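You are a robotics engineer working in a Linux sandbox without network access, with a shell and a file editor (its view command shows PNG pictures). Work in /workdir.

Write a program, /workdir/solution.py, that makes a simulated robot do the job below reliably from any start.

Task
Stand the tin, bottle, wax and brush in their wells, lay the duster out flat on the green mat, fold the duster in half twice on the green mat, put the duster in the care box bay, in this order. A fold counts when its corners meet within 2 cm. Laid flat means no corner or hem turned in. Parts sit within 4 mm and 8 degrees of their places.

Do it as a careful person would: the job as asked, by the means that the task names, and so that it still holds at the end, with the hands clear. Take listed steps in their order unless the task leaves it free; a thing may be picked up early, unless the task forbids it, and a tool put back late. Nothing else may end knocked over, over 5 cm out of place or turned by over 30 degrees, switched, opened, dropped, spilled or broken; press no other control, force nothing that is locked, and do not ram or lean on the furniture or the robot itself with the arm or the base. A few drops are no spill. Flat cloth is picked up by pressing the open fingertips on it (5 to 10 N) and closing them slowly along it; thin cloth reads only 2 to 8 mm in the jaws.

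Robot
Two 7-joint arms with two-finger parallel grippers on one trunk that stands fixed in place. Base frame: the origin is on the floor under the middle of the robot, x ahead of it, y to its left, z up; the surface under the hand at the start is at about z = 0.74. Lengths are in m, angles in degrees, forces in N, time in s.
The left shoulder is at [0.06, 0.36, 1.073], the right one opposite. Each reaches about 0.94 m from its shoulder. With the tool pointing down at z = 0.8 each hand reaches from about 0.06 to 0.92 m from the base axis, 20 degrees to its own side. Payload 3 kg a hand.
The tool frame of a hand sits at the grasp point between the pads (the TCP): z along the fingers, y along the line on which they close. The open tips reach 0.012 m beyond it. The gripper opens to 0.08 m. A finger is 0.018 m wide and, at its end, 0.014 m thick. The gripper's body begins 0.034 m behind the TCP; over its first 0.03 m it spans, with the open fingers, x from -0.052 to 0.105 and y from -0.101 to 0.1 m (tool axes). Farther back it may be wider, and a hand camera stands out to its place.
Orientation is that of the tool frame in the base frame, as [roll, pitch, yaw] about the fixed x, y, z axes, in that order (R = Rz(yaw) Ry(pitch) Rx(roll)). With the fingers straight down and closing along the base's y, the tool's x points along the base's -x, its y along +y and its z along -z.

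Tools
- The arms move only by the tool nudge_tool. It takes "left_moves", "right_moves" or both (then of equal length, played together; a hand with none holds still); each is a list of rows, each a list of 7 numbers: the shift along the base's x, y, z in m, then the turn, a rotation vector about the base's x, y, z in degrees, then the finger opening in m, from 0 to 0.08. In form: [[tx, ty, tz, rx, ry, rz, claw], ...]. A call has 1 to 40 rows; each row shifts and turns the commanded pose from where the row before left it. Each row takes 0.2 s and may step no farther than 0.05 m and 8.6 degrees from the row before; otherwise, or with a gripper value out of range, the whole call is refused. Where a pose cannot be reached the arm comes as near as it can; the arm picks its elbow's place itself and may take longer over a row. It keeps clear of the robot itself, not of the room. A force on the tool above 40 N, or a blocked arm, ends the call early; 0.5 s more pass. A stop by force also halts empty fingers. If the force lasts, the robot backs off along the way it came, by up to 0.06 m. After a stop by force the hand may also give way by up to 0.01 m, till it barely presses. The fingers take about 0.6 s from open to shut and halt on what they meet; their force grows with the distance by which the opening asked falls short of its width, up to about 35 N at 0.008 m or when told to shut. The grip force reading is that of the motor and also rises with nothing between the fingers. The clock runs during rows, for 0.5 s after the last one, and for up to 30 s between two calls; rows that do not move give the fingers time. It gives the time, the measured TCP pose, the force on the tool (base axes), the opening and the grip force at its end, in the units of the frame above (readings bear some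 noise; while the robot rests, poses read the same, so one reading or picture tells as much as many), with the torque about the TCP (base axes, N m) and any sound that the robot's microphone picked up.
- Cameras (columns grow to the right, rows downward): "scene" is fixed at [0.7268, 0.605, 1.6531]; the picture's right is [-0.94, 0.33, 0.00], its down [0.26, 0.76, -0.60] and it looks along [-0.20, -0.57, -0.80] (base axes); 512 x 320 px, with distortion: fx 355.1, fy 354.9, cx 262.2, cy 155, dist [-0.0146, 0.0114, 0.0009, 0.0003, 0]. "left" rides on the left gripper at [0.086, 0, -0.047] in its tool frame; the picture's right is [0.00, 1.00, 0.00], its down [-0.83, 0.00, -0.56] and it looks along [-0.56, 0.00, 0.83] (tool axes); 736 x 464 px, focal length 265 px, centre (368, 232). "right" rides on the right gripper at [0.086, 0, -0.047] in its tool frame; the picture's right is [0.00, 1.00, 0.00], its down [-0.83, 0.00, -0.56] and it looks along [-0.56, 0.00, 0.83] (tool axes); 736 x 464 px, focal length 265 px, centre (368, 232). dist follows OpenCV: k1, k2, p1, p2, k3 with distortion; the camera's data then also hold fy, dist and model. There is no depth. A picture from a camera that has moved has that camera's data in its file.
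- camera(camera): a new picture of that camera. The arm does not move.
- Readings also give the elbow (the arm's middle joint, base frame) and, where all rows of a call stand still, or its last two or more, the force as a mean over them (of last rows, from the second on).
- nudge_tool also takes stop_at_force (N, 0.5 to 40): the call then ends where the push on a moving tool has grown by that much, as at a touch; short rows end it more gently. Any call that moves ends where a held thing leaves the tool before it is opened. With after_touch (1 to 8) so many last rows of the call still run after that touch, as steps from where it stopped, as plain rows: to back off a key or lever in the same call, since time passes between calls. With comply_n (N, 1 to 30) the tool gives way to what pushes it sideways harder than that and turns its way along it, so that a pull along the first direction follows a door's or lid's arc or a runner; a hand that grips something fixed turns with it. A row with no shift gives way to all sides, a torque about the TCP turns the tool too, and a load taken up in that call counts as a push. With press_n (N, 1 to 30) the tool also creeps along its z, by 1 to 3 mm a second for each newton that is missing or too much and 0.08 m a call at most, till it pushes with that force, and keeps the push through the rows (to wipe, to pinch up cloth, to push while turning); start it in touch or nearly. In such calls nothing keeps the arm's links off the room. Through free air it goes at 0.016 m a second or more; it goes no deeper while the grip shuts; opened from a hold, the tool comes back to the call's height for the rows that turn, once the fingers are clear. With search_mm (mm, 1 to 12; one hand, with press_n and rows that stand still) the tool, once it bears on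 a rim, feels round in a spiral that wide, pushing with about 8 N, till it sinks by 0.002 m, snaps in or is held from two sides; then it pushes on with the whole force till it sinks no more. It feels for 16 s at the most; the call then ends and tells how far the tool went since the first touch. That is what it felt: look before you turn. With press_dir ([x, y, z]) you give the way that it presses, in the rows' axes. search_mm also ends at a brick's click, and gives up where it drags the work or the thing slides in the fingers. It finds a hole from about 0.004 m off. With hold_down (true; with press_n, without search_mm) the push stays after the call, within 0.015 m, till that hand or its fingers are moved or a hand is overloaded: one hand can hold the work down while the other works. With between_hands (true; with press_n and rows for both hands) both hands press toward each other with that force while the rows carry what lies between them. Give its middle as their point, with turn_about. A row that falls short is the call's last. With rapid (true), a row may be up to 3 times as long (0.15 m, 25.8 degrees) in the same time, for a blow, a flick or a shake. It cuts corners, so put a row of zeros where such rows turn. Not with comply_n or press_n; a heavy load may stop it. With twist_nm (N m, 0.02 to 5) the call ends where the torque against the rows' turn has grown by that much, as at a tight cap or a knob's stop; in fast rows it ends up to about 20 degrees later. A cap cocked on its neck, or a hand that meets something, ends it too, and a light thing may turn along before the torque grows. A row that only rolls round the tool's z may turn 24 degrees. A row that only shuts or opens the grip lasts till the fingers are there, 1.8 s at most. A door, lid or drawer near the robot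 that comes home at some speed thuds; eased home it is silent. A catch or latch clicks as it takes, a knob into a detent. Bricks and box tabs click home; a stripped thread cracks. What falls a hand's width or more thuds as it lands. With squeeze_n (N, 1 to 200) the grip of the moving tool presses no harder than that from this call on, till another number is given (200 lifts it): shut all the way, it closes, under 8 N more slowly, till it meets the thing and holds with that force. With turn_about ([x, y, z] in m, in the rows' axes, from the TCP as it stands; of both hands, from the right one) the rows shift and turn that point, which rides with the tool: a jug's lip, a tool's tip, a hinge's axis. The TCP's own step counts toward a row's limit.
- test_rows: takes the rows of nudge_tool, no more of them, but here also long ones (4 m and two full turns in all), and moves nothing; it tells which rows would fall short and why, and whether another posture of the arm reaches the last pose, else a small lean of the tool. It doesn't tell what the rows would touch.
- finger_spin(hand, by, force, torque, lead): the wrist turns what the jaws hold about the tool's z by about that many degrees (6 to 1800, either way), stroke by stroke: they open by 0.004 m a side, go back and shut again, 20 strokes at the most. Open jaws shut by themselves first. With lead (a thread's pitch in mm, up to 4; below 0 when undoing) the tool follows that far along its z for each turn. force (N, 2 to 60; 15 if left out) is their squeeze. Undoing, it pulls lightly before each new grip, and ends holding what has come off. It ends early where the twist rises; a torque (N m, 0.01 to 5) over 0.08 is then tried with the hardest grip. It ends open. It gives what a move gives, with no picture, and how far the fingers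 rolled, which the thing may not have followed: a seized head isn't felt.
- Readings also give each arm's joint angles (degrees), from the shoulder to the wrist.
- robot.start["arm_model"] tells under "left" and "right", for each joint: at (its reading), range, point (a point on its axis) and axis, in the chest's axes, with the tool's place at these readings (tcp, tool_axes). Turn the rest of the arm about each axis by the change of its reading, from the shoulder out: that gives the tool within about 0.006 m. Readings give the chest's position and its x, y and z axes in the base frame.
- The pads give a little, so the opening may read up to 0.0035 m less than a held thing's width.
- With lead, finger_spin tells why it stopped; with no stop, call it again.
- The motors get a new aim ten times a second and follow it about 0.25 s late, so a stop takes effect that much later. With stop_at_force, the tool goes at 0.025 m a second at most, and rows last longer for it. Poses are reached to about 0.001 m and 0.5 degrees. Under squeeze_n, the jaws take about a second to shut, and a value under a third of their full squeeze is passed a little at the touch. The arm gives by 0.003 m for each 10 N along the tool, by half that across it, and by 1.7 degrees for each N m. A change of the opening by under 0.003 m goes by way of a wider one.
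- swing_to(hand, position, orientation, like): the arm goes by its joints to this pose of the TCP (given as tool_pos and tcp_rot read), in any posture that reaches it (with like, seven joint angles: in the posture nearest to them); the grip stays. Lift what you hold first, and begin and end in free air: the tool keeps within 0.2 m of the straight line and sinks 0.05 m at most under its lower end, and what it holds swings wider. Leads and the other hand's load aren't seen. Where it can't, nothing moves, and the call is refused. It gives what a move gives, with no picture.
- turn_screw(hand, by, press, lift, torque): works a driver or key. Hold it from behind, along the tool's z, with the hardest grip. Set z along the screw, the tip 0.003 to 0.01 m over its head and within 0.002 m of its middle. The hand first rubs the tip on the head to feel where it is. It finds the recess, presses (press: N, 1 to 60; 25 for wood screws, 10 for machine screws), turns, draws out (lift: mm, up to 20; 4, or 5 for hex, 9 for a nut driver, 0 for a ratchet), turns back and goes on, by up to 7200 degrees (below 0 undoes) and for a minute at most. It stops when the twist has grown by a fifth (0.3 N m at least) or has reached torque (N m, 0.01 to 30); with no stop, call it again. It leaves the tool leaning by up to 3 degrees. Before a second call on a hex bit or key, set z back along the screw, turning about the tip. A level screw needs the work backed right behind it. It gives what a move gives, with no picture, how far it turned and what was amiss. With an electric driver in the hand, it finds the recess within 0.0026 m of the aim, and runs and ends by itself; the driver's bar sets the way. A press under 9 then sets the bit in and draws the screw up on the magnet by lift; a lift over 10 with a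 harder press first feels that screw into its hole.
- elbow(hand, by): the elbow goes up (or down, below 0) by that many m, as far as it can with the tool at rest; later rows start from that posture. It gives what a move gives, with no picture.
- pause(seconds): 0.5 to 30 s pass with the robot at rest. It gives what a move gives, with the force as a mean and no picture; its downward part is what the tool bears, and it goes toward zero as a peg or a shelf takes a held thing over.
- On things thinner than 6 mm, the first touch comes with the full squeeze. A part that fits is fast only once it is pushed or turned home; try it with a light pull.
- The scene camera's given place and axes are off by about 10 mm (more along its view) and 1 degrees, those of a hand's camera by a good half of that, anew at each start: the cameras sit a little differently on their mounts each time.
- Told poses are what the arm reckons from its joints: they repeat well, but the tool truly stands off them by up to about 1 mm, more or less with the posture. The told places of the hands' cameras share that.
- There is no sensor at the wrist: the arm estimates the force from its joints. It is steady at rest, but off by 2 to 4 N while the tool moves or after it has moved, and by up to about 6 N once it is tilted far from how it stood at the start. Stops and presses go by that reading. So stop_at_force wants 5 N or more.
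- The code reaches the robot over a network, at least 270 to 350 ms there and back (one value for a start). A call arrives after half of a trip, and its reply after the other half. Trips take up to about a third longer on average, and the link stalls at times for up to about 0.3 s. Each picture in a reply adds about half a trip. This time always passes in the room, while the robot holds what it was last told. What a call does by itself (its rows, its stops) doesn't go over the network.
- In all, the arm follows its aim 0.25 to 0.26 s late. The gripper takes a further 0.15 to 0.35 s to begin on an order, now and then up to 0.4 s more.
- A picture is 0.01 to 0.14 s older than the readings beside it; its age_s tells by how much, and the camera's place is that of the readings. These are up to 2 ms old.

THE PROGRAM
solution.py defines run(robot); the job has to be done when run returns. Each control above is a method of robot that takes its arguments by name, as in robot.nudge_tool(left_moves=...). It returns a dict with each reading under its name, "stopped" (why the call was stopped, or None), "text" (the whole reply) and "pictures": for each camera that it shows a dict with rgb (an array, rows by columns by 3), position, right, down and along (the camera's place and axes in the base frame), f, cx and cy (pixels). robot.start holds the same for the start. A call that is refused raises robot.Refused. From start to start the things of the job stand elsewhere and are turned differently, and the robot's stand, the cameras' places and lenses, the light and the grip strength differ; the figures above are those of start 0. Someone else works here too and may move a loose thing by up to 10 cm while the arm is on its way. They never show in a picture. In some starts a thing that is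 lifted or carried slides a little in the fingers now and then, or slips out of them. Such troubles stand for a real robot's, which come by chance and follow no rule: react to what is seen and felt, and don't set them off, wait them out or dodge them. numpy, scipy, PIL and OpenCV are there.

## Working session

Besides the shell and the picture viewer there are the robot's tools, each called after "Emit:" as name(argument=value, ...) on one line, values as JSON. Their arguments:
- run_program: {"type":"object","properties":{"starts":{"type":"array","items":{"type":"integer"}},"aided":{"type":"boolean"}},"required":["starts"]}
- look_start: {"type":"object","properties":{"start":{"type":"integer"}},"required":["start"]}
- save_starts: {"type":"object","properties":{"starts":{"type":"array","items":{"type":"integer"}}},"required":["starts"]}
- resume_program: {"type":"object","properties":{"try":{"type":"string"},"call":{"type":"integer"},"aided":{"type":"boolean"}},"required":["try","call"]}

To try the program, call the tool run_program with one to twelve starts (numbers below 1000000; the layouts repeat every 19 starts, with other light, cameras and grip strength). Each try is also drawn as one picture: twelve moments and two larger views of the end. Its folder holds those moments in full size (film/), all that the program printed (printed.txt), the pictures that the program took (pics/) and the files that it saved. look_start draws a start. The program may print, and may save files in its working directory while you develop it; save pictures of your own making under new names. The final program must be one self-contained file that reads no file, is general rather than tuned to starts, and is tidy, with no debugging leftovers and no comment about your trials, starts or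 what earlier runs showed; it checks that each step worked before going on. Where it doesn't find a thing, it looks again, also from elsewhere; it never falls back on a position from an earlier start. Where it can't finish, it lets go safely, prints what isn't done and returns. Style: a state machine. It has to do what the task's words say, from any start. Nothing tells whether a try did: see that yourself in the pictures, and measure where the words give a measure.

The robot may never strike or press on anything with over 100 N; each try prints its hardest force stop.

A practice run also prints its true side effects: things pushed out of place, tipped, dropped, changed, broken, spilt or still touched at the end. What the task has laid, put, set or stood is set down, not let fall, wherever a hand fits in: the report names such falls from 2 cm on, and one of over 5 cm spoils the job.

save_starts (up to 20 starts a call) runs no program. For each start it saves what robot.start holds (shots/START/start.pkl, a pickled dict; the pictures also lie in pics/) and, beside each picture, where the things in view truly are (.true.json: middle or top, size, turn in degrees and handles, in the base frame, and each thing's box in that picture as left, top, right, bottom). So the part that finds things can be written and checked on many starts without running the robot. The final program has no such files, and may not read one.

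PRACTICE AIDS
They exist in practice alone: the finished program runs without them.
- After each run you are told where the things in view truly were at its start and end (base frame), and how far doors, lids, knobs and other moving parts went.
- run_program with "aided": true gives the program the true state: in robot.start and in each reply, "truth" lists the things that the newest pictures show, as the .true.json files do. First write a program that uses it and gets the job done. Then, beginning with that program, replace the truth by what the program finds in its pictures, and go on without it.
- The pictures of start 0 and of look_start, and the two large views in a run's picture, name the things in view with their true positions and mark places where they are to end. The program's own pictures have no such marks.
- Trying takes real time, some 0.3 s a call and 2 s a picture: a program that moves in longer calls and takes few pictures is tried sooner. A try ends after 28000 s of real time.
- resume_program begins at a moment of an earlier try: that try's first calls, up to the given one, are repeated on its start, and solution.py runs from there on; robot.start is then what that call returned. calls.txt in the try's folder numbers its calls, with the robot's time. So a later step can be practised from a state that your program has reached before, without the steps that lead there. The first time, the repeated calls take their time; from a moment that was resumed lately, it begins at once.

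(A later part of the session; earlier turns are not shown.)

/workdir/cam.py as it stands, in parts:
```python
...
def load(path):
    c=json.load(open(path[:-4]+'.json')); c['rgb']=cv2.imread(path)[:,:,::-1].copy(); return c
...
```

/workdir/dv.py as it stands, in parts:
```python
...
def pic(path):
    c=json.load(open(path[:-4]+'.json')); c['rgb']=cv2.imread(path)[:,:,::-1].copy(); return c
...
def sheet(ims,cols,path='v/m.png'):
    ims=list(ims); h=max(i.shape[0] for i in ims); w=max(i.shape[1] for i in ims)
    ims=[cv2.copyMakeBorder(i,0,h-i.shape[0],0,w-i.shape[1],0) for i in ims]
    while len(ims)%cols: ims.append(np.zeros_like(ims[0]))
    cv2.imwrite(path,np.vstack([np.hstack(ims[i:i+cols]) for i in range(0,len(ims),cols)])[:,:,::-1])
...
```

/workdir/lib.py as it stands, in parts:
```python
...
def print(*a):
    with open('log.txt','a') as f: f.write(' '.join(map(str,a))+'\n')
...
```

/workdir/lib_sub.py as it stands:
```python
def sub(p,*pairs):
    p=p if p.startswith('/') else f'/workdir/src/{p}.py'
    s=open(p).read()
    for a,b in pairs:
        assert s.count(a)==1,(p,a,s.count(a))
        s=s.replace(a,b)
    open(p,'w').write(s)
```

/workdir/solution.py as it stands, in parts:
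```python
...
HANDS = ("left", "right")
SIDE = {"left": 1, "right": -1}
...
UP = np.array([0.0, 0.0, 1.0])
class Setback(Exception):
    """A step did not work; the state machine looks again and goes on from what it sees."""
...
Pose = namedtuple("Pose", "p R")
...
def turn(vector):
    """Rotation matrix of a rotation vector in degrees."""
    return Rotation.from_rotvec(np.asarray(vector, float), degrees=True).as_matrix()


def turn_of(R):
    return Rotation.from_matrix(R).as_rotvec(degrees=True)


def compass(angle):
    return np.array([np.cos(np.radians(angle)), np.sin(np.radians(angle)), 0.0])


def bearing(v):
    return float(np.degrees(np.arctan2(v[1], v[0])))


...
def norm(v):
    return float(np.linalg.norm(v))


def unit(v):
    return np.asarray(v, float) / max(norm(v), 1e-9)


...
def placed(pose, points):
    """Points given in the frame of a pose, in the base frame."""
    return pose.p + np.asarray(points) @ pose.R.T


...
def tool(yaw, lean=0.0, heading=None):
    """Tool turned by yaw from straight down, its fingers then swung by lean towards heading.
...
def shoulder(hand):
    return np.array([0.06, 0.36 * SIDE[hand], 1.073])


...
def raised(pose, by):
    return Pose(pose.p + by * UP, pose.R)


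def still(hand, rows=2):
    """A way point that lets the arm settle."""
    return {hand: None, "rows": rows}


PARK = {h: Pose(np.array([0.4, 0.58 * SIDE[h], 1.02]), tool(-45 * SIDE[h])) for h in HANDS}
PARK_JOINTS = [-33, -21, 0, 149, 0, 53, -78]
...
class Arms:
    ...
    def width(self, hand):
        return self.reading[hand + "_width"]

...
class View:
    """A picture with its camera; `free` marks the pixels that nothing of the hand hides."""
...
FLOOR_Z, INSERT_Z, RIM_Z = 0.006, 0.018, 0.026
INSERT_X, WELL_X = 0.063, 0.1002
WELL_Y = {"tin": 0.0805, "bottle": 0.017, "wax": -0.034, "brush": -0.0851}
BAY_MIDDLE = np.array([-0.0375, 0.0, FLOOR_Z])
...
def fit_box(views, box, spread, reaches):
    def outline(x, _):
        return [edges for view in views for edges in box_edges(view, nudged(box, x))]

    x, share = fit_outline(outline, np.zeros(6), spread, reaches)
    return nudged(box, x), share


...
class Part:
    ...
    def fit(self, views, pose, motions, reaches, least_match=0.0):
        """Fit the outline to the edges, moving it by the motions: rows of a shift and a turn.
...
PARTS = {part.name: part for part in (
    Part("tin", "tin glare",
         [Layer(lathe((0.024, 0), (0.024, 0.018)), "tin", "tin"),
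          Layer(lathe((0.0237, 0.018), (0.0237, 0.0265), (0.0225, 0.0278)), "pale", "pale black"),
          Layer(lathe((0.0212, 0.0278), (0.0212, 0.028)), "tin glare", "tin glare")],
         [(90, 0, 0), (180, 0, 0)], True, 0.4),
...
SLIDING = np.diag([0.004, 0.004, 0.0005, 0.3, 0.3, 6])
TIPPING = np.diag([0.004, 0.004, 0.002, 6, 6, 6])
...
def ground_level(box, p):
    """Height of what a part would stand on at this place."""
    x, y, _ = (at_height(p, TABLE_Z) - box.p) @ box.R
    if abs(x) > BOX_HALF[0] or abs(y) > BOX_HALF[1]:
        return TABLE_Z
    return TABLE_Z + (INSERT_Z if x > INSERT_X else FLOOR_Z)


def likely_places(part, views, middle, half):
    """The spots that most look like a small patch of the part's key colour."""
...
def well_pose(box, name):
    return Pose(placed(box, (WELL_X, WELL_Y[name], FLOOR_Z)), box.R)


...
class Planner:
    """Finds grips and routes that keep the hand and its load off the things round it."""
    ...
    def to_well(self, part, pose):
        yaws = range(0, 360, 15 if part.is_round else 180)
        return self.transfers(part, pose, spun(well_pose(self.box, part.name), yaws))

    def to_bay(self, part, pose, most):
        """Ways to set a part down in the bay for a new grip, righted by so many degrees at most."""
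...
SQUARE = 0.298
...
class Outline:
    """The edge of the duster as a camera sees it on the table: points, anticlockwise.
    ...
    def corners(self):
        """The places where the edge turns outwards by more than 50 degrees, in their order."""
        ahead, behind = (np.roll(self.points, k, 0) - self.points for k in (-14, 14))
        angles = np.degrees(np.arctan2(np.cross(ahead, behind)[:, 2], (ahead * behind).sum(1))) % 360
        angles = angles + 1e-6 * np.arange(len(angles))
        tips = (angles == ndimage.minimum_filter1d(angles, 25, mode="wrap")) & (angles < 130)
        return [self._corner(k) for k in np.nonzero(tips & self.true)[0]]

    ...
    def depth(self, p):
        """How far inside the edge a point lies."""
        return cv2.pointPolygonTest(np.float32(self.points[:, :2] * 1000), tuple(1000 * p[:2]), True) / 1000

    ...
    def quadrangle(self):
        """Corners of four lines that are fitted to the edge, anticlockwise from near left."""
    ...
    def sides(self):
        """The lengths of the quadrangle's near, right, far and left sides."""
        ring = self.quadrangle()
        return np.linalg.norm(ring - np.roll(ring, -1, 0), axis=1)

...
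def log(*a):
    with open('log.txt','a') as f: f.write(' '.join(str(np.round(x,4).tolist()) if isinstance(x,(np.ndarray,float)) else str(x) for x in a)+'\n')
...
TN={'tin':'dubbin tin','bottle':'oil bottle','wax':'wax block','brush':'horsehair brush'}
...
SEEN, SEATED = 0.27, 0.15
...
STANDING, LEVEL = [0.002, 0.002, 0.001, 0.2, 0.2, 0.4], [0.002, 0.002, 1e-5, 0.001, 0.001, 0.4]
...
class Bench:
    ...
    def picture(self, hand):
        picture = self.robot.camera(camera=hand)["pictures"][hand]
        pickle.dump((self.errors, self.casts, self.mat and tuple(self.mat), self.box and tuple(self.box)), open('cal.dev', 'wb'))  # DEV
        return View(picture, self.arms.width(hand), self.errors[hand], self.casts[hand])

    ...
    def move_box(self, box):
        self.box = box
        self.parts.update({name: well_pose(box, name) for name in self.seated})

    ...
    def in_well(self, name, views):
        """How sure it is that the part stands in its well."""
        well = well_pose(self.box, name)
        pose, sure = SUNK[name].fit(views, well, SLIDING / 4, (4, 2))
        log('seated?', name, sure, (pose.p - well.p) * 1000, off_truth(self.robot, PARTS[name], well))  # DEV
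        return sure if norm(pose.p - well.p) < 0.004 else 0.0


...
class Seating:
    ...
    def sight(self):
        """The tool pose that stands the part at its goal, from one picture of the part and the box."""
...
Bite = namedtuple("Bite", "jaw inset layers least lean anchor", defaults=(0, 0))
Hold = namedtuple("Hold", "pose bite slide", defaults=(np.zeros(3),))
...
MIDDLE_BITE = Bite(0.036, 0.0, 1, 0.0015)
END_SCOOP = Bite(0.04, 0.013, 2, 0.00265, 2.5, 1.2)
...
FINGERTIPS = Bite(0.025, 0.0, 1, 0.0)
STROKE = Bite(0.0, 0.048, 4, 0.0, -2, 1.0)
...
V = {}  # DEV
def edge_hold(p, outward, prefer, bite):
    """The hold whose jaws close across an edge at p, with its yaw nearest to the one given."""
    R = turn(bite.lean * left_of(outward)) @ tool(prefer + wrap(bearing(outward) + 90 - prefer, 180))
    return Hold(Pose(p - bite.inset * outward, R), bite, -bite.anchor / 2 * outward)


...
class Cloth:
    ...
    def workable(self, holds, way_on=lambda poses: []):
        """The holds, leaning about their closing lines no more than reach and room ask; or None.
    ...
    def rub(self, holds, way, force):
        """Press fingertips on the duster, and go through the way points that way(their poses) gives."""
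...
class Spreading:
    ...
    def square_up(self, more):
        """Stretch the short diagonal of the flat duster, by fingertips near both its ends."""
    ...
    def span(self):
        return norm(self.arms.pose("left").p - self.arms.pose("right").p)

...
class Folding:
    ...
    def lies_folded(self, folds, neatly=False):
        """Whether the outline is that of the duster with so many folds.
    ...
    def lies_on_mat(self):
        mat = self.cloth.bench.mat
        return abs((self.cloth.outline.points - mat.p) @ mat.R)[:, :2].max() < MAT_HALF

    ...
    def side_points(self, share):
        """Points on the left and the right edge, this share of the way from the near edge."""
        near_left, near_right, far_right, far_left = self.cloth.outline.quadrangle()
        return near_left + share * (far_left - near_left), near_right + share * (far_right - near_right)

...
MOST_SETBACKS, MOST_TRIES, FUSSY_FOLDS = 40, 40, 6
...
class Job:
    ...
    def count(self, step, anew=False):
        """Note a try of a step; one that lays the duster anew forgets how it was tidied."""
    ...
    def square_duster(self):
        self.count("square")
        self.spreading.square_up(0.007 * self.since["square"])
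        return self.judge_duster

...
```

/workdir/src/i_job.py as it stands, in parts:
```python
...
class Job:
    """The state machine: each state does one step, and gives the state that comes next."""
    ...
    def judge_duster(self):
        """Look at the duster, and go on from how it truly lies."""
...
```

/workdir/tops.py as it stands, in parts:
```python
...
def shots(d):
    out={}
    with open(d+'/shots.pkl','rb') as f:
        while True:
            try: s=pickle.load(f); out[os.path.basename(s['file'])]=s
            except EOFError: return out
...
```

View /workdir/v/m.png

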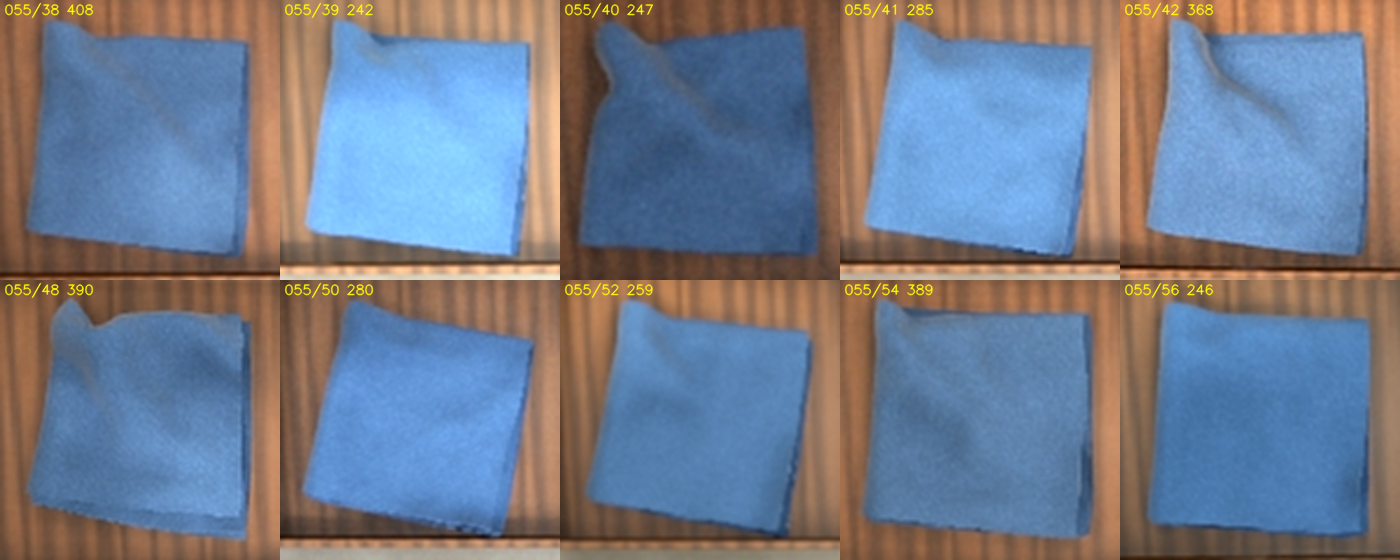

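```bash
cd /workdir && ls -d runs/*start43; d=$(ls -d runs/*start43 | tail -1); grep -v '^#[0-9]* t' $d/log.txt | grep -E 'pic|plan|close|SETB|noted bottle|sight' | cut -c1-150 | head -50
```

```text
runs/044_start43
#4 pic 005_right.png
#6 pic 007_right.png
#9 pic 011_left.png
#11 pic 014_left.png
noted bottle 0.5483 ('ERR', [-1.3, 1.4, -0.0])
plan tin True left 0.6711 [(-119.85507071410049, 0.0), (-119.84182063743583, 0.02364514405029683)]
#14 pic 018_left.png
close tin 0.66 ('ERR', [-0.6, -0.1, 0.1])
plan tin True left 0.6748 [(-126.97325999841863, 0.0), (-134.84182311208275, 0.020355002189831675)]
#20 pic 026_left.png
sight tin 0.4939 ('ERR', [-1.3, -0.1, 1.0]) slid [-1.6254, -0.4864, 0.4731] [0.2913, -0.2885, -0.0038] box 0.9424 [-1.4468, -1.3076, 0.4524]
#22 pic 029_left.png
sight tin 0.534 ('ERR', [-1.5, -1.0, 1.1]) slid [-0.2936, -0.0811, 0.5686] [-0.4842, 0.444, -0.0052] box 0.9245 [-0.0798, 0.0867, 0.3422]
#27 pic 035_left.png
#29 pic 038_left.png
noted bottle 0.4573 ('ERR', [-1.3, 2.1, -0.0])
plan bottle True left 0.0008 [(-188.9804558535654, 0.0), (-194.75005280160514, 0.026654678642093973)]
#32 pic 042_left.png
close bottle 0.6747 ('ERR', [-2.0, 0.5, 0.1])
plan bottle True left 0.0002 [(-182.8945720125204, 0.0), (-179.75007625691535, 0.07432647396610269)]
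#38 pic 050_left.png
sight bottle 0.5213 ('ERR', [-1.8, -0.4, 1.5]) slid [0.8994, 0.0057, 1.2769] [-0.019, -1.219, -0.0017] box 0.9898 [-1.1573, -0.8388, 0.938]
SETBACK the bottle has slipped out of the jaws
#46 pic 060_left.png
noted bottle 0.452 ('ERR', [3.2, 1.7, -12.0, 'LYING'])
SETBACK no grip is open on the bottle
#48 pic 063_left.png
noted bottle 0.3679 ('ERR', [3.7, 7.6, -12.0, 'LYING'])
SETBACK no grip is open on the bottle
#50 pic 065_left.png
noted bottle 0.4242 ('ERR', [4.9, 0.9, -12.0, 'LYING'])
SETBACK no grip is open on the bottle
#52 pic 068_left.png
noted bottle 0.3785 ('ERR', [1.5, 6.3, -12.0, 'LYING'])
SETBACK no grip is open on the bottle
#54 pic 070_left.png
noted bottle 0.4508 ('ERR', [5.6, 4.4, -12.0, 'LYING'])
SETBACK no grip is open on the bottle
#56 pic 073_left.png
noted bottle 0.4535 ('ERR', [5.8, 1.9, -12.0, 'LYING'])
SETBACK no grip is open on the bottle
```

```bash
cd /workdir && awk '/^#38 /{f=1} /^#46 /{f=0} f' runs/044_start43/log.txt | grep '^#[0-9]* t' | sed -E 's/ q \[.*\] / /; s/, /,/g' | cut -c1-170; python3 - <<'EOF'
from dv import *
ims=[cv2.imread('runs/044_start43/pics/'+f)[:,:,::-1] for f in ('050_left.png','060_left.png')]
ims[1]=cv2.resize(ims[1][20:260,180:560],(736,464))
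sheet(ims,2)
with open('runs/044_start43/shots.pkl','rb') as g:
    while 1:
        s=pickle.load(g)
        if '060' in s['file']: break
for k in ('oil bottle','dubbin tin','wooden care box'): print(s['truth'][k])
EOF
for s in 38 39 54; do grep -B4 -A14 'SETBACK stopped.*left the tool' runs/055_start$s/log.txt | grep -E 'plan|SETB|noted (bottle|brush|tin|wax).*LY|left the tool' | cut -c1-130; done
```

```text
#39 t=85.4 r=109 left [0.8271,0.2124,0.8145] rot [-179.9,1.5,0.0] F [-0.5,0.7,-0.7] w 0.0081  
#40 t=86.4 r=110 left [0.8268,0.2135,0.8154] rot [-179.9,1.4,0.1] F [-0.6,2.2,0.1] w 0.0  stopped in row 2 (left hand): the held thing left the tool; the commanded pose i
#41 t=95.3 r=117 left [0.6827,0.3481,0.7951] rot [-179.9,0.5,-2.5] F [0.8,1.8,0.2] w 0.0 {'stop_at_force': 7} 
#42 t=97.7 r=120 left [0.6539,0.375,0.7913] rot [-179.9,0.4,-3.0] F [-0.6,1.8,0.7] w 0.0 {'stop_at_force': 7} 
#43 t=99.6 r=121 left [0.6539,0.3752,0.7909] rot [-179.5,0.1,-3.0] F [-0.8,-0.2,-1.4] w 0.036  
#44 t=101.6 r=123 left [0.6542,0.3754,0.8612] rot [-179.9,0.3,-2.9] F [-0.3,0.2,-0.2] w 0.036  
#45 t=104.2 r=125 left [0.612,0.1964,1.0438] rot [-179.9,-33.8,-0.2] F [0.4,0.0,0.7] w 0.0795  
{'name': 'oil bottle', 'centre': [0.796, 0.212, 0.773], 'size': [0.03, 0.03, 0.078], 'yaw': 91.0, 'tilt': 90, 'foot_top_z': [0.752, 0.793]}
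{'name': 'dubbin tin', 'centre': [0.828, 0.276, 0.76], 'size': [0.048, 0.048, 0.028], 'yaw': -28.0, 'tilt': 0, 'foot_top_z': [0.746, 0.774]}
{'name': 'wooden care box', 'centre': [0.728, 0.195, 0.753], 'size': [0.24, 0.286, 0.026], 'yaw': -90.0, 'tilt': 0, 'foot_top_z': [0.74, 0.766]}
#18 t=49.8 r=78 left [0.6881, 0.1532, 0.8092] rot [-179.8, -0.2, 131.5] F [0.8, 0.6, 2.2] w 0.0 q [14, 40, 4, 100, -4, 40, -28]  s
SETBACK stopped in row 13 (left hand): the held thing left the tool; the commanded pose is now the measured one 
noted bottle 0.1489 ('ERR', [340.9, -238.1, 19.6, 'LYING'])
plan tin True left 0.6732 [(-62.386002322538644, 0.0), (-60.0656790675687, 0.011612340992990135)]
#100 t=221.9 r=338 left [0.6716, 0.1576, 0.813] rot [179.7, -10.0, -137.4] F [0.5, 1.6, 1.4] w 0.0 q [30, 40, -15, 100, 24, 49, 43
SETBACK stopped in row 10 (left hand): the held thing left the tool; the commanded pose is now the measured one 
noted brush 0.7338 ('ERR', [-0.4, 0.5, -0.0, 0.2, 'LYING'])
plan brush False left 0.9323 [(26.166472028534628, 23.999999999999996), (56.16647202853461, 45.99999999999999)]
#37 t=84.5 r=129 left [0.6398, 0.1927, 0.8302] rot [-179.8, 0.4, -15.3] F [0.8, -0.8, -0.6] w 0.0 q [-8, 33, 24, 115, -22, 37, -16
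SETBACK stopped in row 12 (left hand): the held thing left the tool; the commanded pose is now the measured one 
plan bottle True left 0.0009 [(-125.94447987926549, 0.0), (-119.93799013112599, 0.02289201882494054)]
#19 t=55.6 r=77 left [0.6446, 0.1632, 0.8092] rot [179.7, 14.9, -121.9] F [0.6, -0.2, -1.7] w 0.0 q [21, 34, -1, 113, -26, 34, 101
SETBACK stopped in row 8 (left hand): the held thing left the tool; the commanded pose is now the measured one 
noted bottle 0.1212 ('ERR', [316.9, -63.1, -6.0, 'LYING'])
plan tin True left 0.6884 [(-125.35669311642381, 14.999999999999998), (-120.11778435299394, 15.005062878563027)]
```

View /workdir/v/m.png

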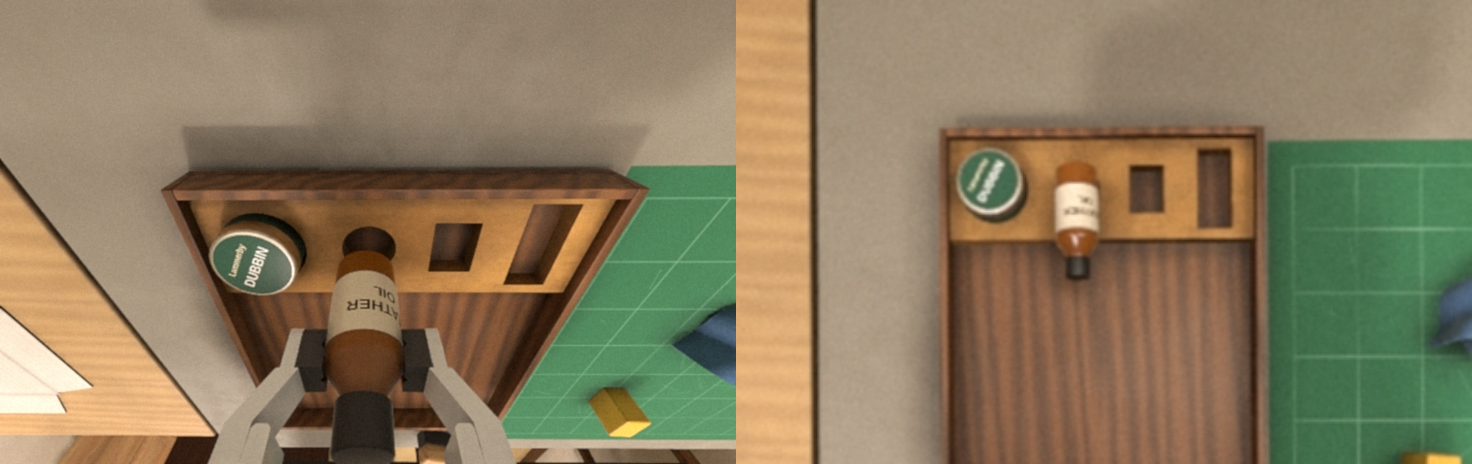

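```bash
cd /workdir && for m in d_parts g_seat h_cloth i_job f_outline; do cp src/$m.py src/old9_$m.py; done && cat > ed5.py <<'EOF'
from lib_sub import sub
sub('d_parts',
('''def find_part(part, views, box, middle, half):
    """Pose of a part that stands, lies or leans within a square, and how sure that is, from 0 to 1."""
    spots, found = likely_places(part, views, middle, half), [(None, 0.0)]
    random = np.random.default_rng(1)
''','''def on_ground(part, pose, box):
    """The pose, raised on to the highest ground that lies well under the part."""
    level = max(ground_level(box, p) for p in placed(pose, (part.corners + part.middle) / 2))
    return raised(pose, max(0.0, level - placed(pose, part.corners)[:, 2].min()))


def find_part(part, views, box, middle, half):
    """Pose of a part that stands, lies or leans within a square, and how sure that is, from 0 to 1."""
    spots, random = likely_places(part, views, middle, half), np.random.default_rng(1)
    cocked, sure = part.fit(views, raised(well_pose(box, part.name), WELL_DEPTH / 2), TIPPING, (5, 3, 2))
    found = [(cocked, 0.8 * sure)]
'''),
('''            pose, sure = part.fit(views, pose, TIPPING if leans else SLIDING, (8, 5, 3, 2))
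''','''            pose, motions = (pose, TIPPING) if leans else (on_ground(part, pose, box), SLIDING)
            pose, sure = part.fit(views, pose, motions, (8, 5, 3, 2))
'''))
sub('e_plan',('''def well_pose(box, name):
    return Pose(placed(box, (WELL_X, WELL_Y[name], FLOOR_Z)), box.R)


''',''))
sub('d_bench',('''INSERT_X, WELL_X = 0.063, 0.1002
''','''INSERT_X, WELL_X, WELL_DEPTH = 0.063, 0.1002, INSERT_Z - FLOOR_Z
'''),('''def edges_of(''','''def well_pose(box, name):
    return Pose(placed(box, (WELL_X, WELL_Y[name], FLOOR_Z)), box.R)


def edges_of('''))
sub('g_seat',
('''SEEN, SEATED = 0.27, 0.15
WELL_DEPTH = INSERT_Z - FLOOR_Z
''','''SEEN, SEATED = 0.27, 0.2
'''),
('fit_box([view], self.box, LEVEL, (4, 2))','fit_box([view], self.box, LEVEL, (7, 4, 2))'),
('''        arms, hand = self.arms, self.transfer.hand
        place = self.sight()
        for attempt in range(4):
''','''        """Lower the part until it is down and level; one that ends cocked is tried towards its low end."""
        arms, hand = self.arms, self.transfer.hand
        place, aside = self.sight(), np.zeros(3)
        for _ in range(4):
'''),
('''            place = self.sight()
            lowest =''','''            place = self.sight()
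            place = Pose(place.p + aside, place.R)
            lowest ='''),
('''            if not self.to_well or arms.pose(hand).p[2] < place.p[2] + 0.008:
                break
''','''            tilt = np.cross(turn_of(arms.pose(hand).R @ place.R.T), UP)
            if not self.to_well or (arms.pose(hand).p[2] < place.p[2] + 0.008 and norm(tilt) < 3):
                break
            aside += 0.0015 * unit(tilt) * (norm(tilt) >= 3)
'''),
('''            if self.bench.in_well(self.part.name, [self.bench.picture(hand)]) < SEATED:
                raise Setback(f"the {self.part.name} does not sit in its well")
''',''),
('''                  {hand: raised(arms.aim[hand], 0.07)}, still(hand))
''','''                  {hand: raised(arms.aim[hand], 0.07)})
'''))
sub('f_outline',
('''    def skew(self):''','''    def gaps(self):
        """How far the edge stays from each corner of the quadrangle."""
        return -np.array([self.depth(p) for p in self.quadrangle()])

    def skew(self):'''))
sub('h_cloth',
('Bite = namedtuple("Bite", "jaw inset layers least lean anchor", defaults=(0, 0))',
 'Bite = namedtuple("Bite", "jaw inset layers least most lean anchor", defaults=(0.08, 0, 0))'),
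('''# least width which tells that they are all held.  A scoop leans so that its outer finger runs on
# the mat, and slides inwards by `anchor` half openings so that its inner one pins the layers.''',
'''# widths between which they are all held, unbunched.  A scoop leans so that its outer finger runs on
# the mat, and slides inwards by `anchor` half openings so that its inner one pins the layers.'''),
('END_SCOOP = Bite(0.04, 0.013, 2, 0.00265, 2.5, 1.2)','END_SCOOP = Bite(0.04, 0.013, 2, 0.00285, 0.0076, 2.5, 1.2)'),
('STROKE = Bite(0.0, 0.048, 4, 0.0, -2, 1.0)','''HEM_STROKE = Bite(0.0, 0.048, 4, 0.0, lean=-2, anchor=1.0)
CORNER_STROKE = Bite(0.0, 0.076, 1, 0.0, anchor=1.0)'''),
('RUMPLED = 0.0005','RUMPLED, TURNED_IN, SHEARED = 0.0005, 0.011, 0.005'),
("near - V.get('trail', 0.17)","near - 0.17"),
('''        if all(arms.width(h) > hold.bite.least for h, hold in holds.items()):
''','''        if not self.failed_holds():
'''),
('''        missed = [hold.pose.p for h, hold in holds.items() if arms.width(h) <= hold.bite.least]
''','''        missed = [hold.pose.p for hold in self.failed_holds()]
'''),
('''    def close(self, hands''','''    def failed_holds(self):
        return [hold for h, hold in self.holds.items() if not hold.bite.least < self.arms.width(h) < hold.bite.most]

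    def close(self, hands'''),
('''    def carry(self, way, step):''','''    def stroke(self, hand, hold):
        """Pin the duster with one finger, and open the jaws so that the other strokes it outwards."""
        self.rub({hand: hold}, lambda low: [
            *[{hand: low[hand].p - jaw * hold.slide, hand + "_jaw": jaw}
              for jaw in np.arange(0.004, hold.bite.inset, 0.004)], still(hand)], 4)

    def carry(self, way, step):'''),
('''    def square_up(self, more):
        """Stretch the short diagonal of the flat duster, by fingertips near both its ends."""
        cloth, ring, skew = self.cloth, self.cloth.outline.quadrangle(), self.cloth.outline.skew()
        ends = dict(zip(HANDS, ring[[0, 2] if skew > 0 else [3, 1]]))
        along = unit(ends["left"] - ends["right"])
        for inset in (0.05, 0.07, 0.09, 0.11):
            spots = {h: ends[h] - SIDE[h] * inset * along for h in HANDS}
            holds = cloth.workable({h: Hold(Pose(p, tool(bearing(p - shoulder(h)) - 180 * SIDE[h] * (p[0] > ring[:, 0].mean()))), FINGERTIPS)
                                    for h, p in spots.items()})
            if holds:
                log('stretch', inset, skew * 1000, more * 1000)  # DEV
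                pull = (0.6 * abs(skew) + more) / 2 * along
                return cloth.rub(holds, lambda low: [{h: low[h].p + s * SIDE[h] * pull for h in HANDS}
                                                     for s in np.linspace(0.2, 1, 5)], 10)
''','''    def lies_open(self):
        """Whether the duster lies so nearly flat that fingertips can do the rest."""
        outline = self.cloth.outline
        excess = outline.sides() - SQUARE
        return outline.area > 0.88 * SQUARE ** 2 and -0.033 < excess.min() and excess.max() < 0.014

    def slack(self):
        """A left and a right corner of the open duster that are too near, and by how much; or None."""
        outline = self.cloth.outline
        ring, skew, (near, _, far, _) = outline.quadrangle(), outline.skew(), SQUARE - outline.sides()
        if abs(skew) > SHEARED:
            return ring[[0, 2] if skew > 0 else [3, 1]], abs(skew)
        if max(near, far) > 0.012:
            return ring[[0, 1] if near > far else [3, 2]], max(near, far)

    def stretch(self, more):
        """Take the slack out of the open duster, by fingertips near the two corners."""
        cloth, middle, (ends, slack) = self.cloth, self.cloth.outline.middle, self.slack()
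        pull = (0.6 * slack + more) / 2 * unit(ends[0] - ends[1])

        def fingertips(hand, p):
            yaw = bearing(p - shoulder(hand)) - 180 * SIDE[hand] * (p[0] > middle[0])
            return Hold(Pose(p, tool(yaw)), FINGERTIPS)

        for inset in (0.05, 0.07, 0.09, 0.11):
            holds = cloth.workable({h: fingertips(h, p + inset * unit(middle - p)) for h, p in zip(HANDS, ends)})
            if holds:
                log('stretch', inset, slack * 1000, more * 1000, ends[:, :2])  # DEV
                return cloth.rub(holds, lambda low: [{h: low[h].p + s * SIDE[h] * pull for h in HANDS}
                                                     for s in np.linspace(0.2, 1, 5)], 10)

    def turn_out(self):
        """Stroke the corner of the open duster that is most turned in, from the inside out."""
        cloth, outline = self.cloth, self.cloth.outline
        corner = outline.quadrangle()[np.argmax(outline.gaps())]
        outward = unit(corner - outline.middle)
        for hand, flip in itertools.product(("right", "left"), (0, 180)):
            start = edge_hold(corner, outward, flip - 45 * SIDE[hand], CORNER_STROKE)
            end = Hold(Pose(start.pose.p - start.bite.inset * start.slide, start.pose.R),
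                       start.bite._replace(jaw=start.bite.inset))
            holds = cloth.workable({hand: end})
            if holds:
                log('turn out', hand, corner[:2])  # DEV
                return cloth.stroke(hand, start._replace(pose=Pose(start.pose.p, holds[hand].pose.R)))
'''),
("V.get('margin', 0.045)","0.045"),
('span = self.span() - 0.006\n','span = min(self.span() - 0.006, 0.335)\n'),
('''        gap = -min(map(outline.depth, outline.quadrangle()))
''','''        whole_corners = outline.gaps().max() < TURNED_IN
'''),
('fill > 0.945 and gap < 0.011','fill > 0.945 and whole_corners'),
('excess.min() > -0.014 and gap < 0.011','excess.min() > -0.014 and whole_corners'),
("V.get('in1', 0.035)","0.035"),("V.get('bite1', MIDDLE_BITE)","MIDDLE_BITE"),("V.get('bite2', END_SCOOP)","END_SCOOP"),("V.get('s', 0.35)","0.35"),
(" + V.get('short2', 0.0)",""),("V.get('biasx', 0.003)","0.003"),("V.get('arch', 0.05)","0.05"),
('''        """Pin the folded duster with one finger, and stroke its loose hems flat with the other."""
        for share in V.get('strokes', (0.33, 0.2, 0.08)):
            left, right = self.side_points(share)
            hold = edge_hold(right, unit(right - left), 0, V.get('stroke', STROKE))
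            self.cloth.rub({"right": hold}, lambda low: [
                *[{"right": low["right"].p - jaw * hold.slide, "right_jaw": jaw}
                  for jaw in np.arange(0.004, hold.bite.inset, 0.004)], still("right")], 4)
''','''        """Stroke the loose hems of the folded duster flat, ever nearer to its corners."""
        for share in (0.33, 0.2, 0.08):
            left, right = self.side_points(share)
            self.cloth.stroke("right", edge_hold(right, unit(right - left), 0, HEM_STROKE))
'''),
('''        ahead = unit(box.R[:, 0] + box.R[:, 1])
        end, yaw = placed(box, BAY_MIDDLE + [0.002, -0.006, 0.02]) + 0.071 * ahead, bearing(ahead) - 15
''','''        ahead = box.R @ compass(52)
        end, yaw = placed(box, BAY_MIDDLE + [0.056, 0.045, 0.02]), bearing(box.R[:, 0]) + 32
'''))
sub('i_job',
('MOST_SETBACKS, MOST_TRIES, FUSSY_FOLDS = 40, 40, 6','MOST_SETBACKS, MOST_TRIES, FUSSY_FOLDS = 40, 30, 6'),
('''        if not folding.lies_folded(0):
            return self.spread_duster
        log('skew', outline.skew() * 1000)  # DEV
        if abs(outline.skew()) > 0.005 and self.since["square"] < 3:
            return self.square_duster
        return self.fold_once if folding.lies_on_mat() else self.slide_duster
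''','''        folding.lies_folded(0); log('skew', outline.skew() * 1000)  # DEV
        return self.judge_flatness if self.spreading.lies_open() else self.spread_duster

    def judge_flatness(self):
        """Tidy the open duster, and lay it anew if it is not flat even then."""
        folding, since = self.folding, self.since
        if self.cloth.outline.gaps().max() >= TURNED_IN:
            return self.turn_out_corner if since["turn out"] < 2 else self.spread_duster
        if self.spreading.slack() and since["stretch"] < 3:
            return self.stretch_duster
        if not folding.lies_folded(0):
            return self.spread_duster
        return self.fold_once if folding.lies_on_mat() else self.slide_duster
'''),
("('square', 'slide',","('stretch', 'turn out', 'slide',"),
('''    def square_duster(self):
        self.count("square")
        self.spreading.square_up(0.007 * self.since["square"])
        return self.judge_duster
''','''    def turn_out_corner(self):
        self.count("turn out")
        self.spreading.turn_out()
        return self.judge_duster

    def stretch_duster(self):
        self.count("stretch")
        self.spreading.stretch(0.007 * self.since["stretch"])
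        return self.judge_duster
'''))
EOF
python3 ed5.py && ./mk.sh && grep -n "V.get\|V\[" solution.py | grep -v '# DEV'; cat build.py mk.sh
```

```text
import sys
open('/workdir/solution.py','w').write(''.join(open(f'/workdir/src/{n}.py').read() for n in sys.argv[1:]))
#!/bin/bash
cd /workdir; python3 build.py a_head b_arms c_view d_bench d_parts e_plan f_outline devbase g_seat h_cloth ${@:-i_job}; python3 -m pyflakes solution.py 2>/dev/null | grep -v -E 'redefinition|imported' | head; python3 -c "import solution"
```

```bash
cd /workdir && sed -i 's/= 40, 30, 6/= 40, 40, 6/' src/i_job.py && ./mk.sh && cat > t_dry.py <<'EOF'
import sys,os,pickle,re
os.chdir('/tmp'); sys.path.insert(0,'/workdir')
from dv import pic
import solution as S
from solution import *
S.log=lambda *a: print('   ',*[np.round(x,3) if isinstance(x,(np.ndarray,float)) else x for x in a]) if a[0] in('stretch','turn out') else None
S.log_cloth=lambda r:None
def shots(d):
    out={}
    with open(d+'/shots.pkl','rb') as f:
        while True:
            try: s=pickle.load(f); out[os.path.basename(s['file'])]=s
            except EOFError: return out
class Fake:
    def __init__(s):
        s.start={}
        for h in HANDS: s.start.update({h+'_tool_pos':PARK[h].p,h+'_tcp_rot':Rotation.from_matrix(PARK[h].R).as_euler('xyz',degrees=True),h+'_width':0.08,h+'_joint angles':PARK_JOINTS,h+'_ft_force':0})
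        s.r=dict(s.start,stopped=None); s.calls=0
    def test_rows(s,**k): return {'text':'ok'}
    def nudge_tool(s,**k):
        s.calls+=1; s.r=dict(s.r)
        for h in HANDS:
            for row in k.get(h+'_moves',[]):
                assert norm(row[:3])<=0.05 and norm(row[3:6])<=8.6
                s.r[h+'_tool_pos']=s.r[h+'_tool_pos']+np.array(row[:3]); s.r[h+'_width']=row[6]
                s.r[h+'_tcp_rot']=Rotation.from_matrix(turn(row[3:6])@Rotation.from_euler('xyz',s.r[h+'_tcp_rot'],degrees=True).as_matrix()).as_euler('xyz',degrees=True)
            if 'press_n' in k and h+'_moves' in k: print('      press',h,s.r[h+'_tool_pos'].round(3),s.r[h+'_tcp_rot'].round(),s.r[h+'_width'])
        return s.r
def load(run,n):
    d='/workdir/runs/'+run; E,C,mat,box=pickle.load(open(d+'/cal.dev','rb')); Sh=shots(d)
    name=[k for k in Sh if k.startswith('%03d_'%n)][0]; h=name[4:-4]
    return View(pic(d+'/pics/'+name),Sh[name]['jaw'],E[h],C[h]),Pose(*mat),Pose(*box),Sh[name]['truth']
if __name__=='__main__':
  for a in sys.argv[1:]:
    run,sel=a.split('=')
    for n in sel.split(','):
        v,mat,box,_=load(run,int(n)); J=Job(Fake()); J.bench.mat=mat; J.bench.seated=set(PARTS); J.bench.move_box(box)
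        J.cloth.outline=o=Outline(v,mat.p-[0.08,0,-0.003],0.42); J.cloth.look=lambda:None
        st=J.judge_duster()
        if st==J.judge_flatness: st=st()
        print(run,n,mat.p.round(2)[:2],st.__name__,'skew',round(o.skew()*1e3))
        if st in (J.turn_out_corner,J.stretch_duster): st()
EOF
python3 t_dry.py 045_start103=125 045_start36=101 045_start64=117 051_start11=62 051_start36=101 051_start46=94 051_start66=114 055_start38=326 055_start41=199 055_start50=179 055_start52=166 055_start56=159 055_start54=187,239,256,273,289,307 055_start24=285,302 2>&1 | tr -d '\n' | sed -E 's/(0[45][0-9]_start)/\n\1/g; s/ +/ /g' | cut -c1-250
cat > t_cock.py <<'EOF'
from t_dry import *
for run,n,name,half in (('055_start41',107,'brush',.48),('055_start41',117,'brush',.48),('055_start41',124,'brush',.48),('055_start41',127,'brush',.15),('055_start41',130,'brush',.48),('055_start41',105,'brush',.15),('055_start41',84,'brush',.48),('055_start41',84,'wax',.48),('055_start41',84,'tin',.48),('044_start43',60,'bottle',.48),('044_start43',63,'bottle',.48)):
    try: v,mat,box,T=load(run,n)
    except IndexError: continue
    box=fit_box([v],box,LEVEL,(7,4,2))[0]
    pose,sure=find_part(PARTS[name],[v],box,(mat.p+box.p)/2 if half>.2 else well_pose(box,name).p,half)
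    t=T[TN[name]]; print(run,n,name,round(sure,2),np.round((placed(pose,PARTS[name].middle)-t['centre'])*1e3,1),turn_of(pose.R).round(),t.get('tilt'))
    if run.endswith('43'):
        P=Planner(box,{'tin':well_pose(box,'tin'),'bottle':pose},cKDTree([(0,0)])); print(len(P.to_well(PARTS[name],pose)),[len(P.to_bay(PARTS[name],pose,r)) for r in (180,70,0)])
EOF
echo; python3 t_cock.py
```

```text
045_start103 125 [ 0.58 -0.18] stretch_duster skew -5 stretch 0.05 5.273 7.0 [[ 0.737 -0.049] [ 0.458 -0.343]] press left [ 0.706 -0.082 0.755] [-180. 0. -35.] 0.025 press right [ 0.489 -0.31 0.755] [-180. 0. -173.] 0.025
045_start36 101 [ 0.68 -0.13] stretch_duster skew -17 stretch 0.05 17.106 7.0 [[ 0.773 0.044] [ 0.5 -0.243]] press left [0.744 0.014 0.755] [-180. 0. -27.] 0.025 press right [ 0.528 -0.212 0.755] [-180. 0. -162.] 0.025
045_start64 117 [ 0.68 -0.23] stretch_duster skew 8 stretch 0.05 8.226 7.0 [[ 0.502 -0.037] [ 0.763 -0.338]] press left [ 0.531 -0.071 0.755] [180. 0. 137.] 0.025 press right [ 0.734 -0.305 0.755] [180. 0. 5.] 0.025
051_start11 62 [ 0.68 -0.18] stretch_duster skew -4 stretch 0.05 15.648 7.0 [[ 0.804 -0.006] [ 0.817 -0.288]] press left [ 0.769 -0.034 0.756] [-180. -9. -30.] 0.025 press right [ 0.779 -0.263 0.755] [180. 0. 8.] 0.025
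051_start36 101 [ 0.68 -0.13] stretch_duster skew -10 stretch 0.05 10.253 7.0 [[ 0.781 0.041] [ 0.474 -0.222]] press left [0.747 0.013 0.755] [-180. 0. -27.] 0.025 press right [ 0.507 -0.194 0.755] [-180. 0. -159.] 0.025
051_start46 94 [ 0.58 -0.18] stretch_duster skew 2 stretch 0.05 16.12 7.0 [[ 0.462 -0.043] [ 0.46 -0.325]] press left [ 0.499 -0.07 0.755] [180. -0. 135.] 0.025 press right [ 0.496 -0.299 0.755] [-180. 0. -171.] 0.025
051_start66 114 [ 0.68 -0.28] turn_out_corner skew -1 turn out right [ 0.458 -0.117] press right [ 0.486 -0.146 0.755] [-180. -0. -137.] 0.07200000000000001
055_start38 326 [ 0.68 -0.08] stretch_duster skew -22 stretch 0.05 21.638 7.0 [[ 0.765 0.064] [ 0.516 -0.235]] press left [0.739 0.034 0.755] [-180. 0. -26.] 0.025 press right [ 0.541 -0.204 0.755] [-180. 0. -161.] 0.025
055_start41 199 [ 0.63 -0.23] turn_out_corner skew -19 turn out right [ 0.773 -0.051] press right [ 0.743 -0.077 0.755] [180. 0. -48.] 0.07200000000000001
055_start50 179 [ 0.63 -0.13] stretch_duster skew 9 stretch 0.05 9.026 7.0 [[ 0.469 0.005] [ 0.747 -0.282]] press left [ 0.5 -0.026 0.755] [180. 0. 139.] 0.025 press right [ 0.717 -0.25 0.755] [180. 0. 10.] 0.025
055_start52 166 [ 0.73 -0.13] stretch_duster skew -4 stretch 0.05 20.826 7.0 [[ 0.822 0.041] [ 0.826 -0.237]] press left [0.787 0.015 0.756] [-180. -9. -26.] 0.025 press right [ 0.789 -0.213 0.755] [180. 0. 12.] 0.025
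055_start56 159 [ 0.53 -0.18] stretch_duster skew -14 stretch 0.05 13.693 7.0 [[ 0.716 -0.025] [ 0.451 -0.309]] press left [ 0.686 -0.055 0.755] [-180. 0. -34.] 0.025 press right [ 0.478 -0.277 0.755] [ 180. 0. -168.] 0.025
055_start54 187 [ 0.68 -0.23] stretch_duster skew 16 stretch 0.05 16.335 7.0 [[ 0.484 -0.076] [ 0.779 -0.343]] press left [ 0.515 -0.105 0.755] [180. -0. 134.] 0.025 press right [ 0.748 -0.315 0.755] [180. 0. 4.] 0.025
055_start54 239 [ 0.68 -0.23] stretch_duster skew -22 stretch 0.05 21.513 7.0 [[ 0.793 -0.072] [ 0.506 -0.339]] press left [ 0.763 -0.099 0.757] [-180. -18. -34.] 0.025 press right [ 0.534 -0.311 0.755] [-180. 0. -173.] 0.025
055_start54 256 [ 0.68 -0.23] turn_out_corner skew 21 turn out right [ 0.513 -0.057] press right [ 0.539 -0.087 0.755] [-180. -0. -139.] 0.07200000000000001
055_start54 273 [ 0.68 -0.23] turn_out_corner skew -20 turn out right [ 0.752 -0.066] press right [ 0.723 -0.094 0.755] [180. -0. -46.] 0.07200000000000001
055_start54 289 [ 0.68 -0.23] spread_duster skew 10
055_start54 307 [ 0.68 -0.23] turn_out_corner skew -17 turn out right [ 0.773 -0.068] press right [ 0.743 -0.094 0.755] [180. 0. -49.] 0.07200000000000001
055_start24 285 [ 0.68 -0.13] turn_out_corner skew -14 turn out right [0.797 0.038] press right [0.768 0.01 0.756] [-180. -9. -45.] 0.07200000000000001
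055_start24 302 [ 0.68 -0.13] turn_out_corner skew 8 turn out right [0.509 0.03 ] press right [0.539 0.003 0.755] [-180. 0. -132.] 0.07200000000000001

055_start41 107 brush 0.3 [-585.7 -417.8  -17. ] [ 63. -78. -78.] 13
055_start41 117 brush 0.28 [-503.1  132.2  -17. ] [69. 69. 69.] 13
055_start41 124 brush 0.37 [-2.8 -1.5  6. ] [ 0. -0.  4.] 13
055_start41 127 brush 0.34 [-2.8  0.2 -1.2] [-0. -2.  1.] 13
055_start41 130 brush 0.3 [  78.6 -459.7  -17. ] [  1. 127. 127.] 13
055_start41 105 brush 0.38 [-2.3  0.4 -1.1] [-0. -2.  1.] 13
055_start41 84 brush 0.53 [-0.6  0.2 -0. ] [  0.   0. -32.] 0
055_start41 84 wax 0.42 [ 7.6  2.  12. ] [ 0. -0.  4.] 0
055_start41 84 tin 0.45 [-7.1 -2.7 12. ] [  0.  -0. -17.] 0
044_start43 60 bottle 0.51 [-0.   1.2 -0. ] [ 70. -69. -69.] 90
9 [37, 149, 227]
044_start43 63 bottle 0.46 [-0.1  2.1 -0.1] [ 69. -69. -69.] 90
9 [37, 149, 227]
```

```bash
cd /workdir && echo "{'all':dict(setbacks=14,real=2200,cycles=3)}" > variants.txt
```

```text
(no output)
```

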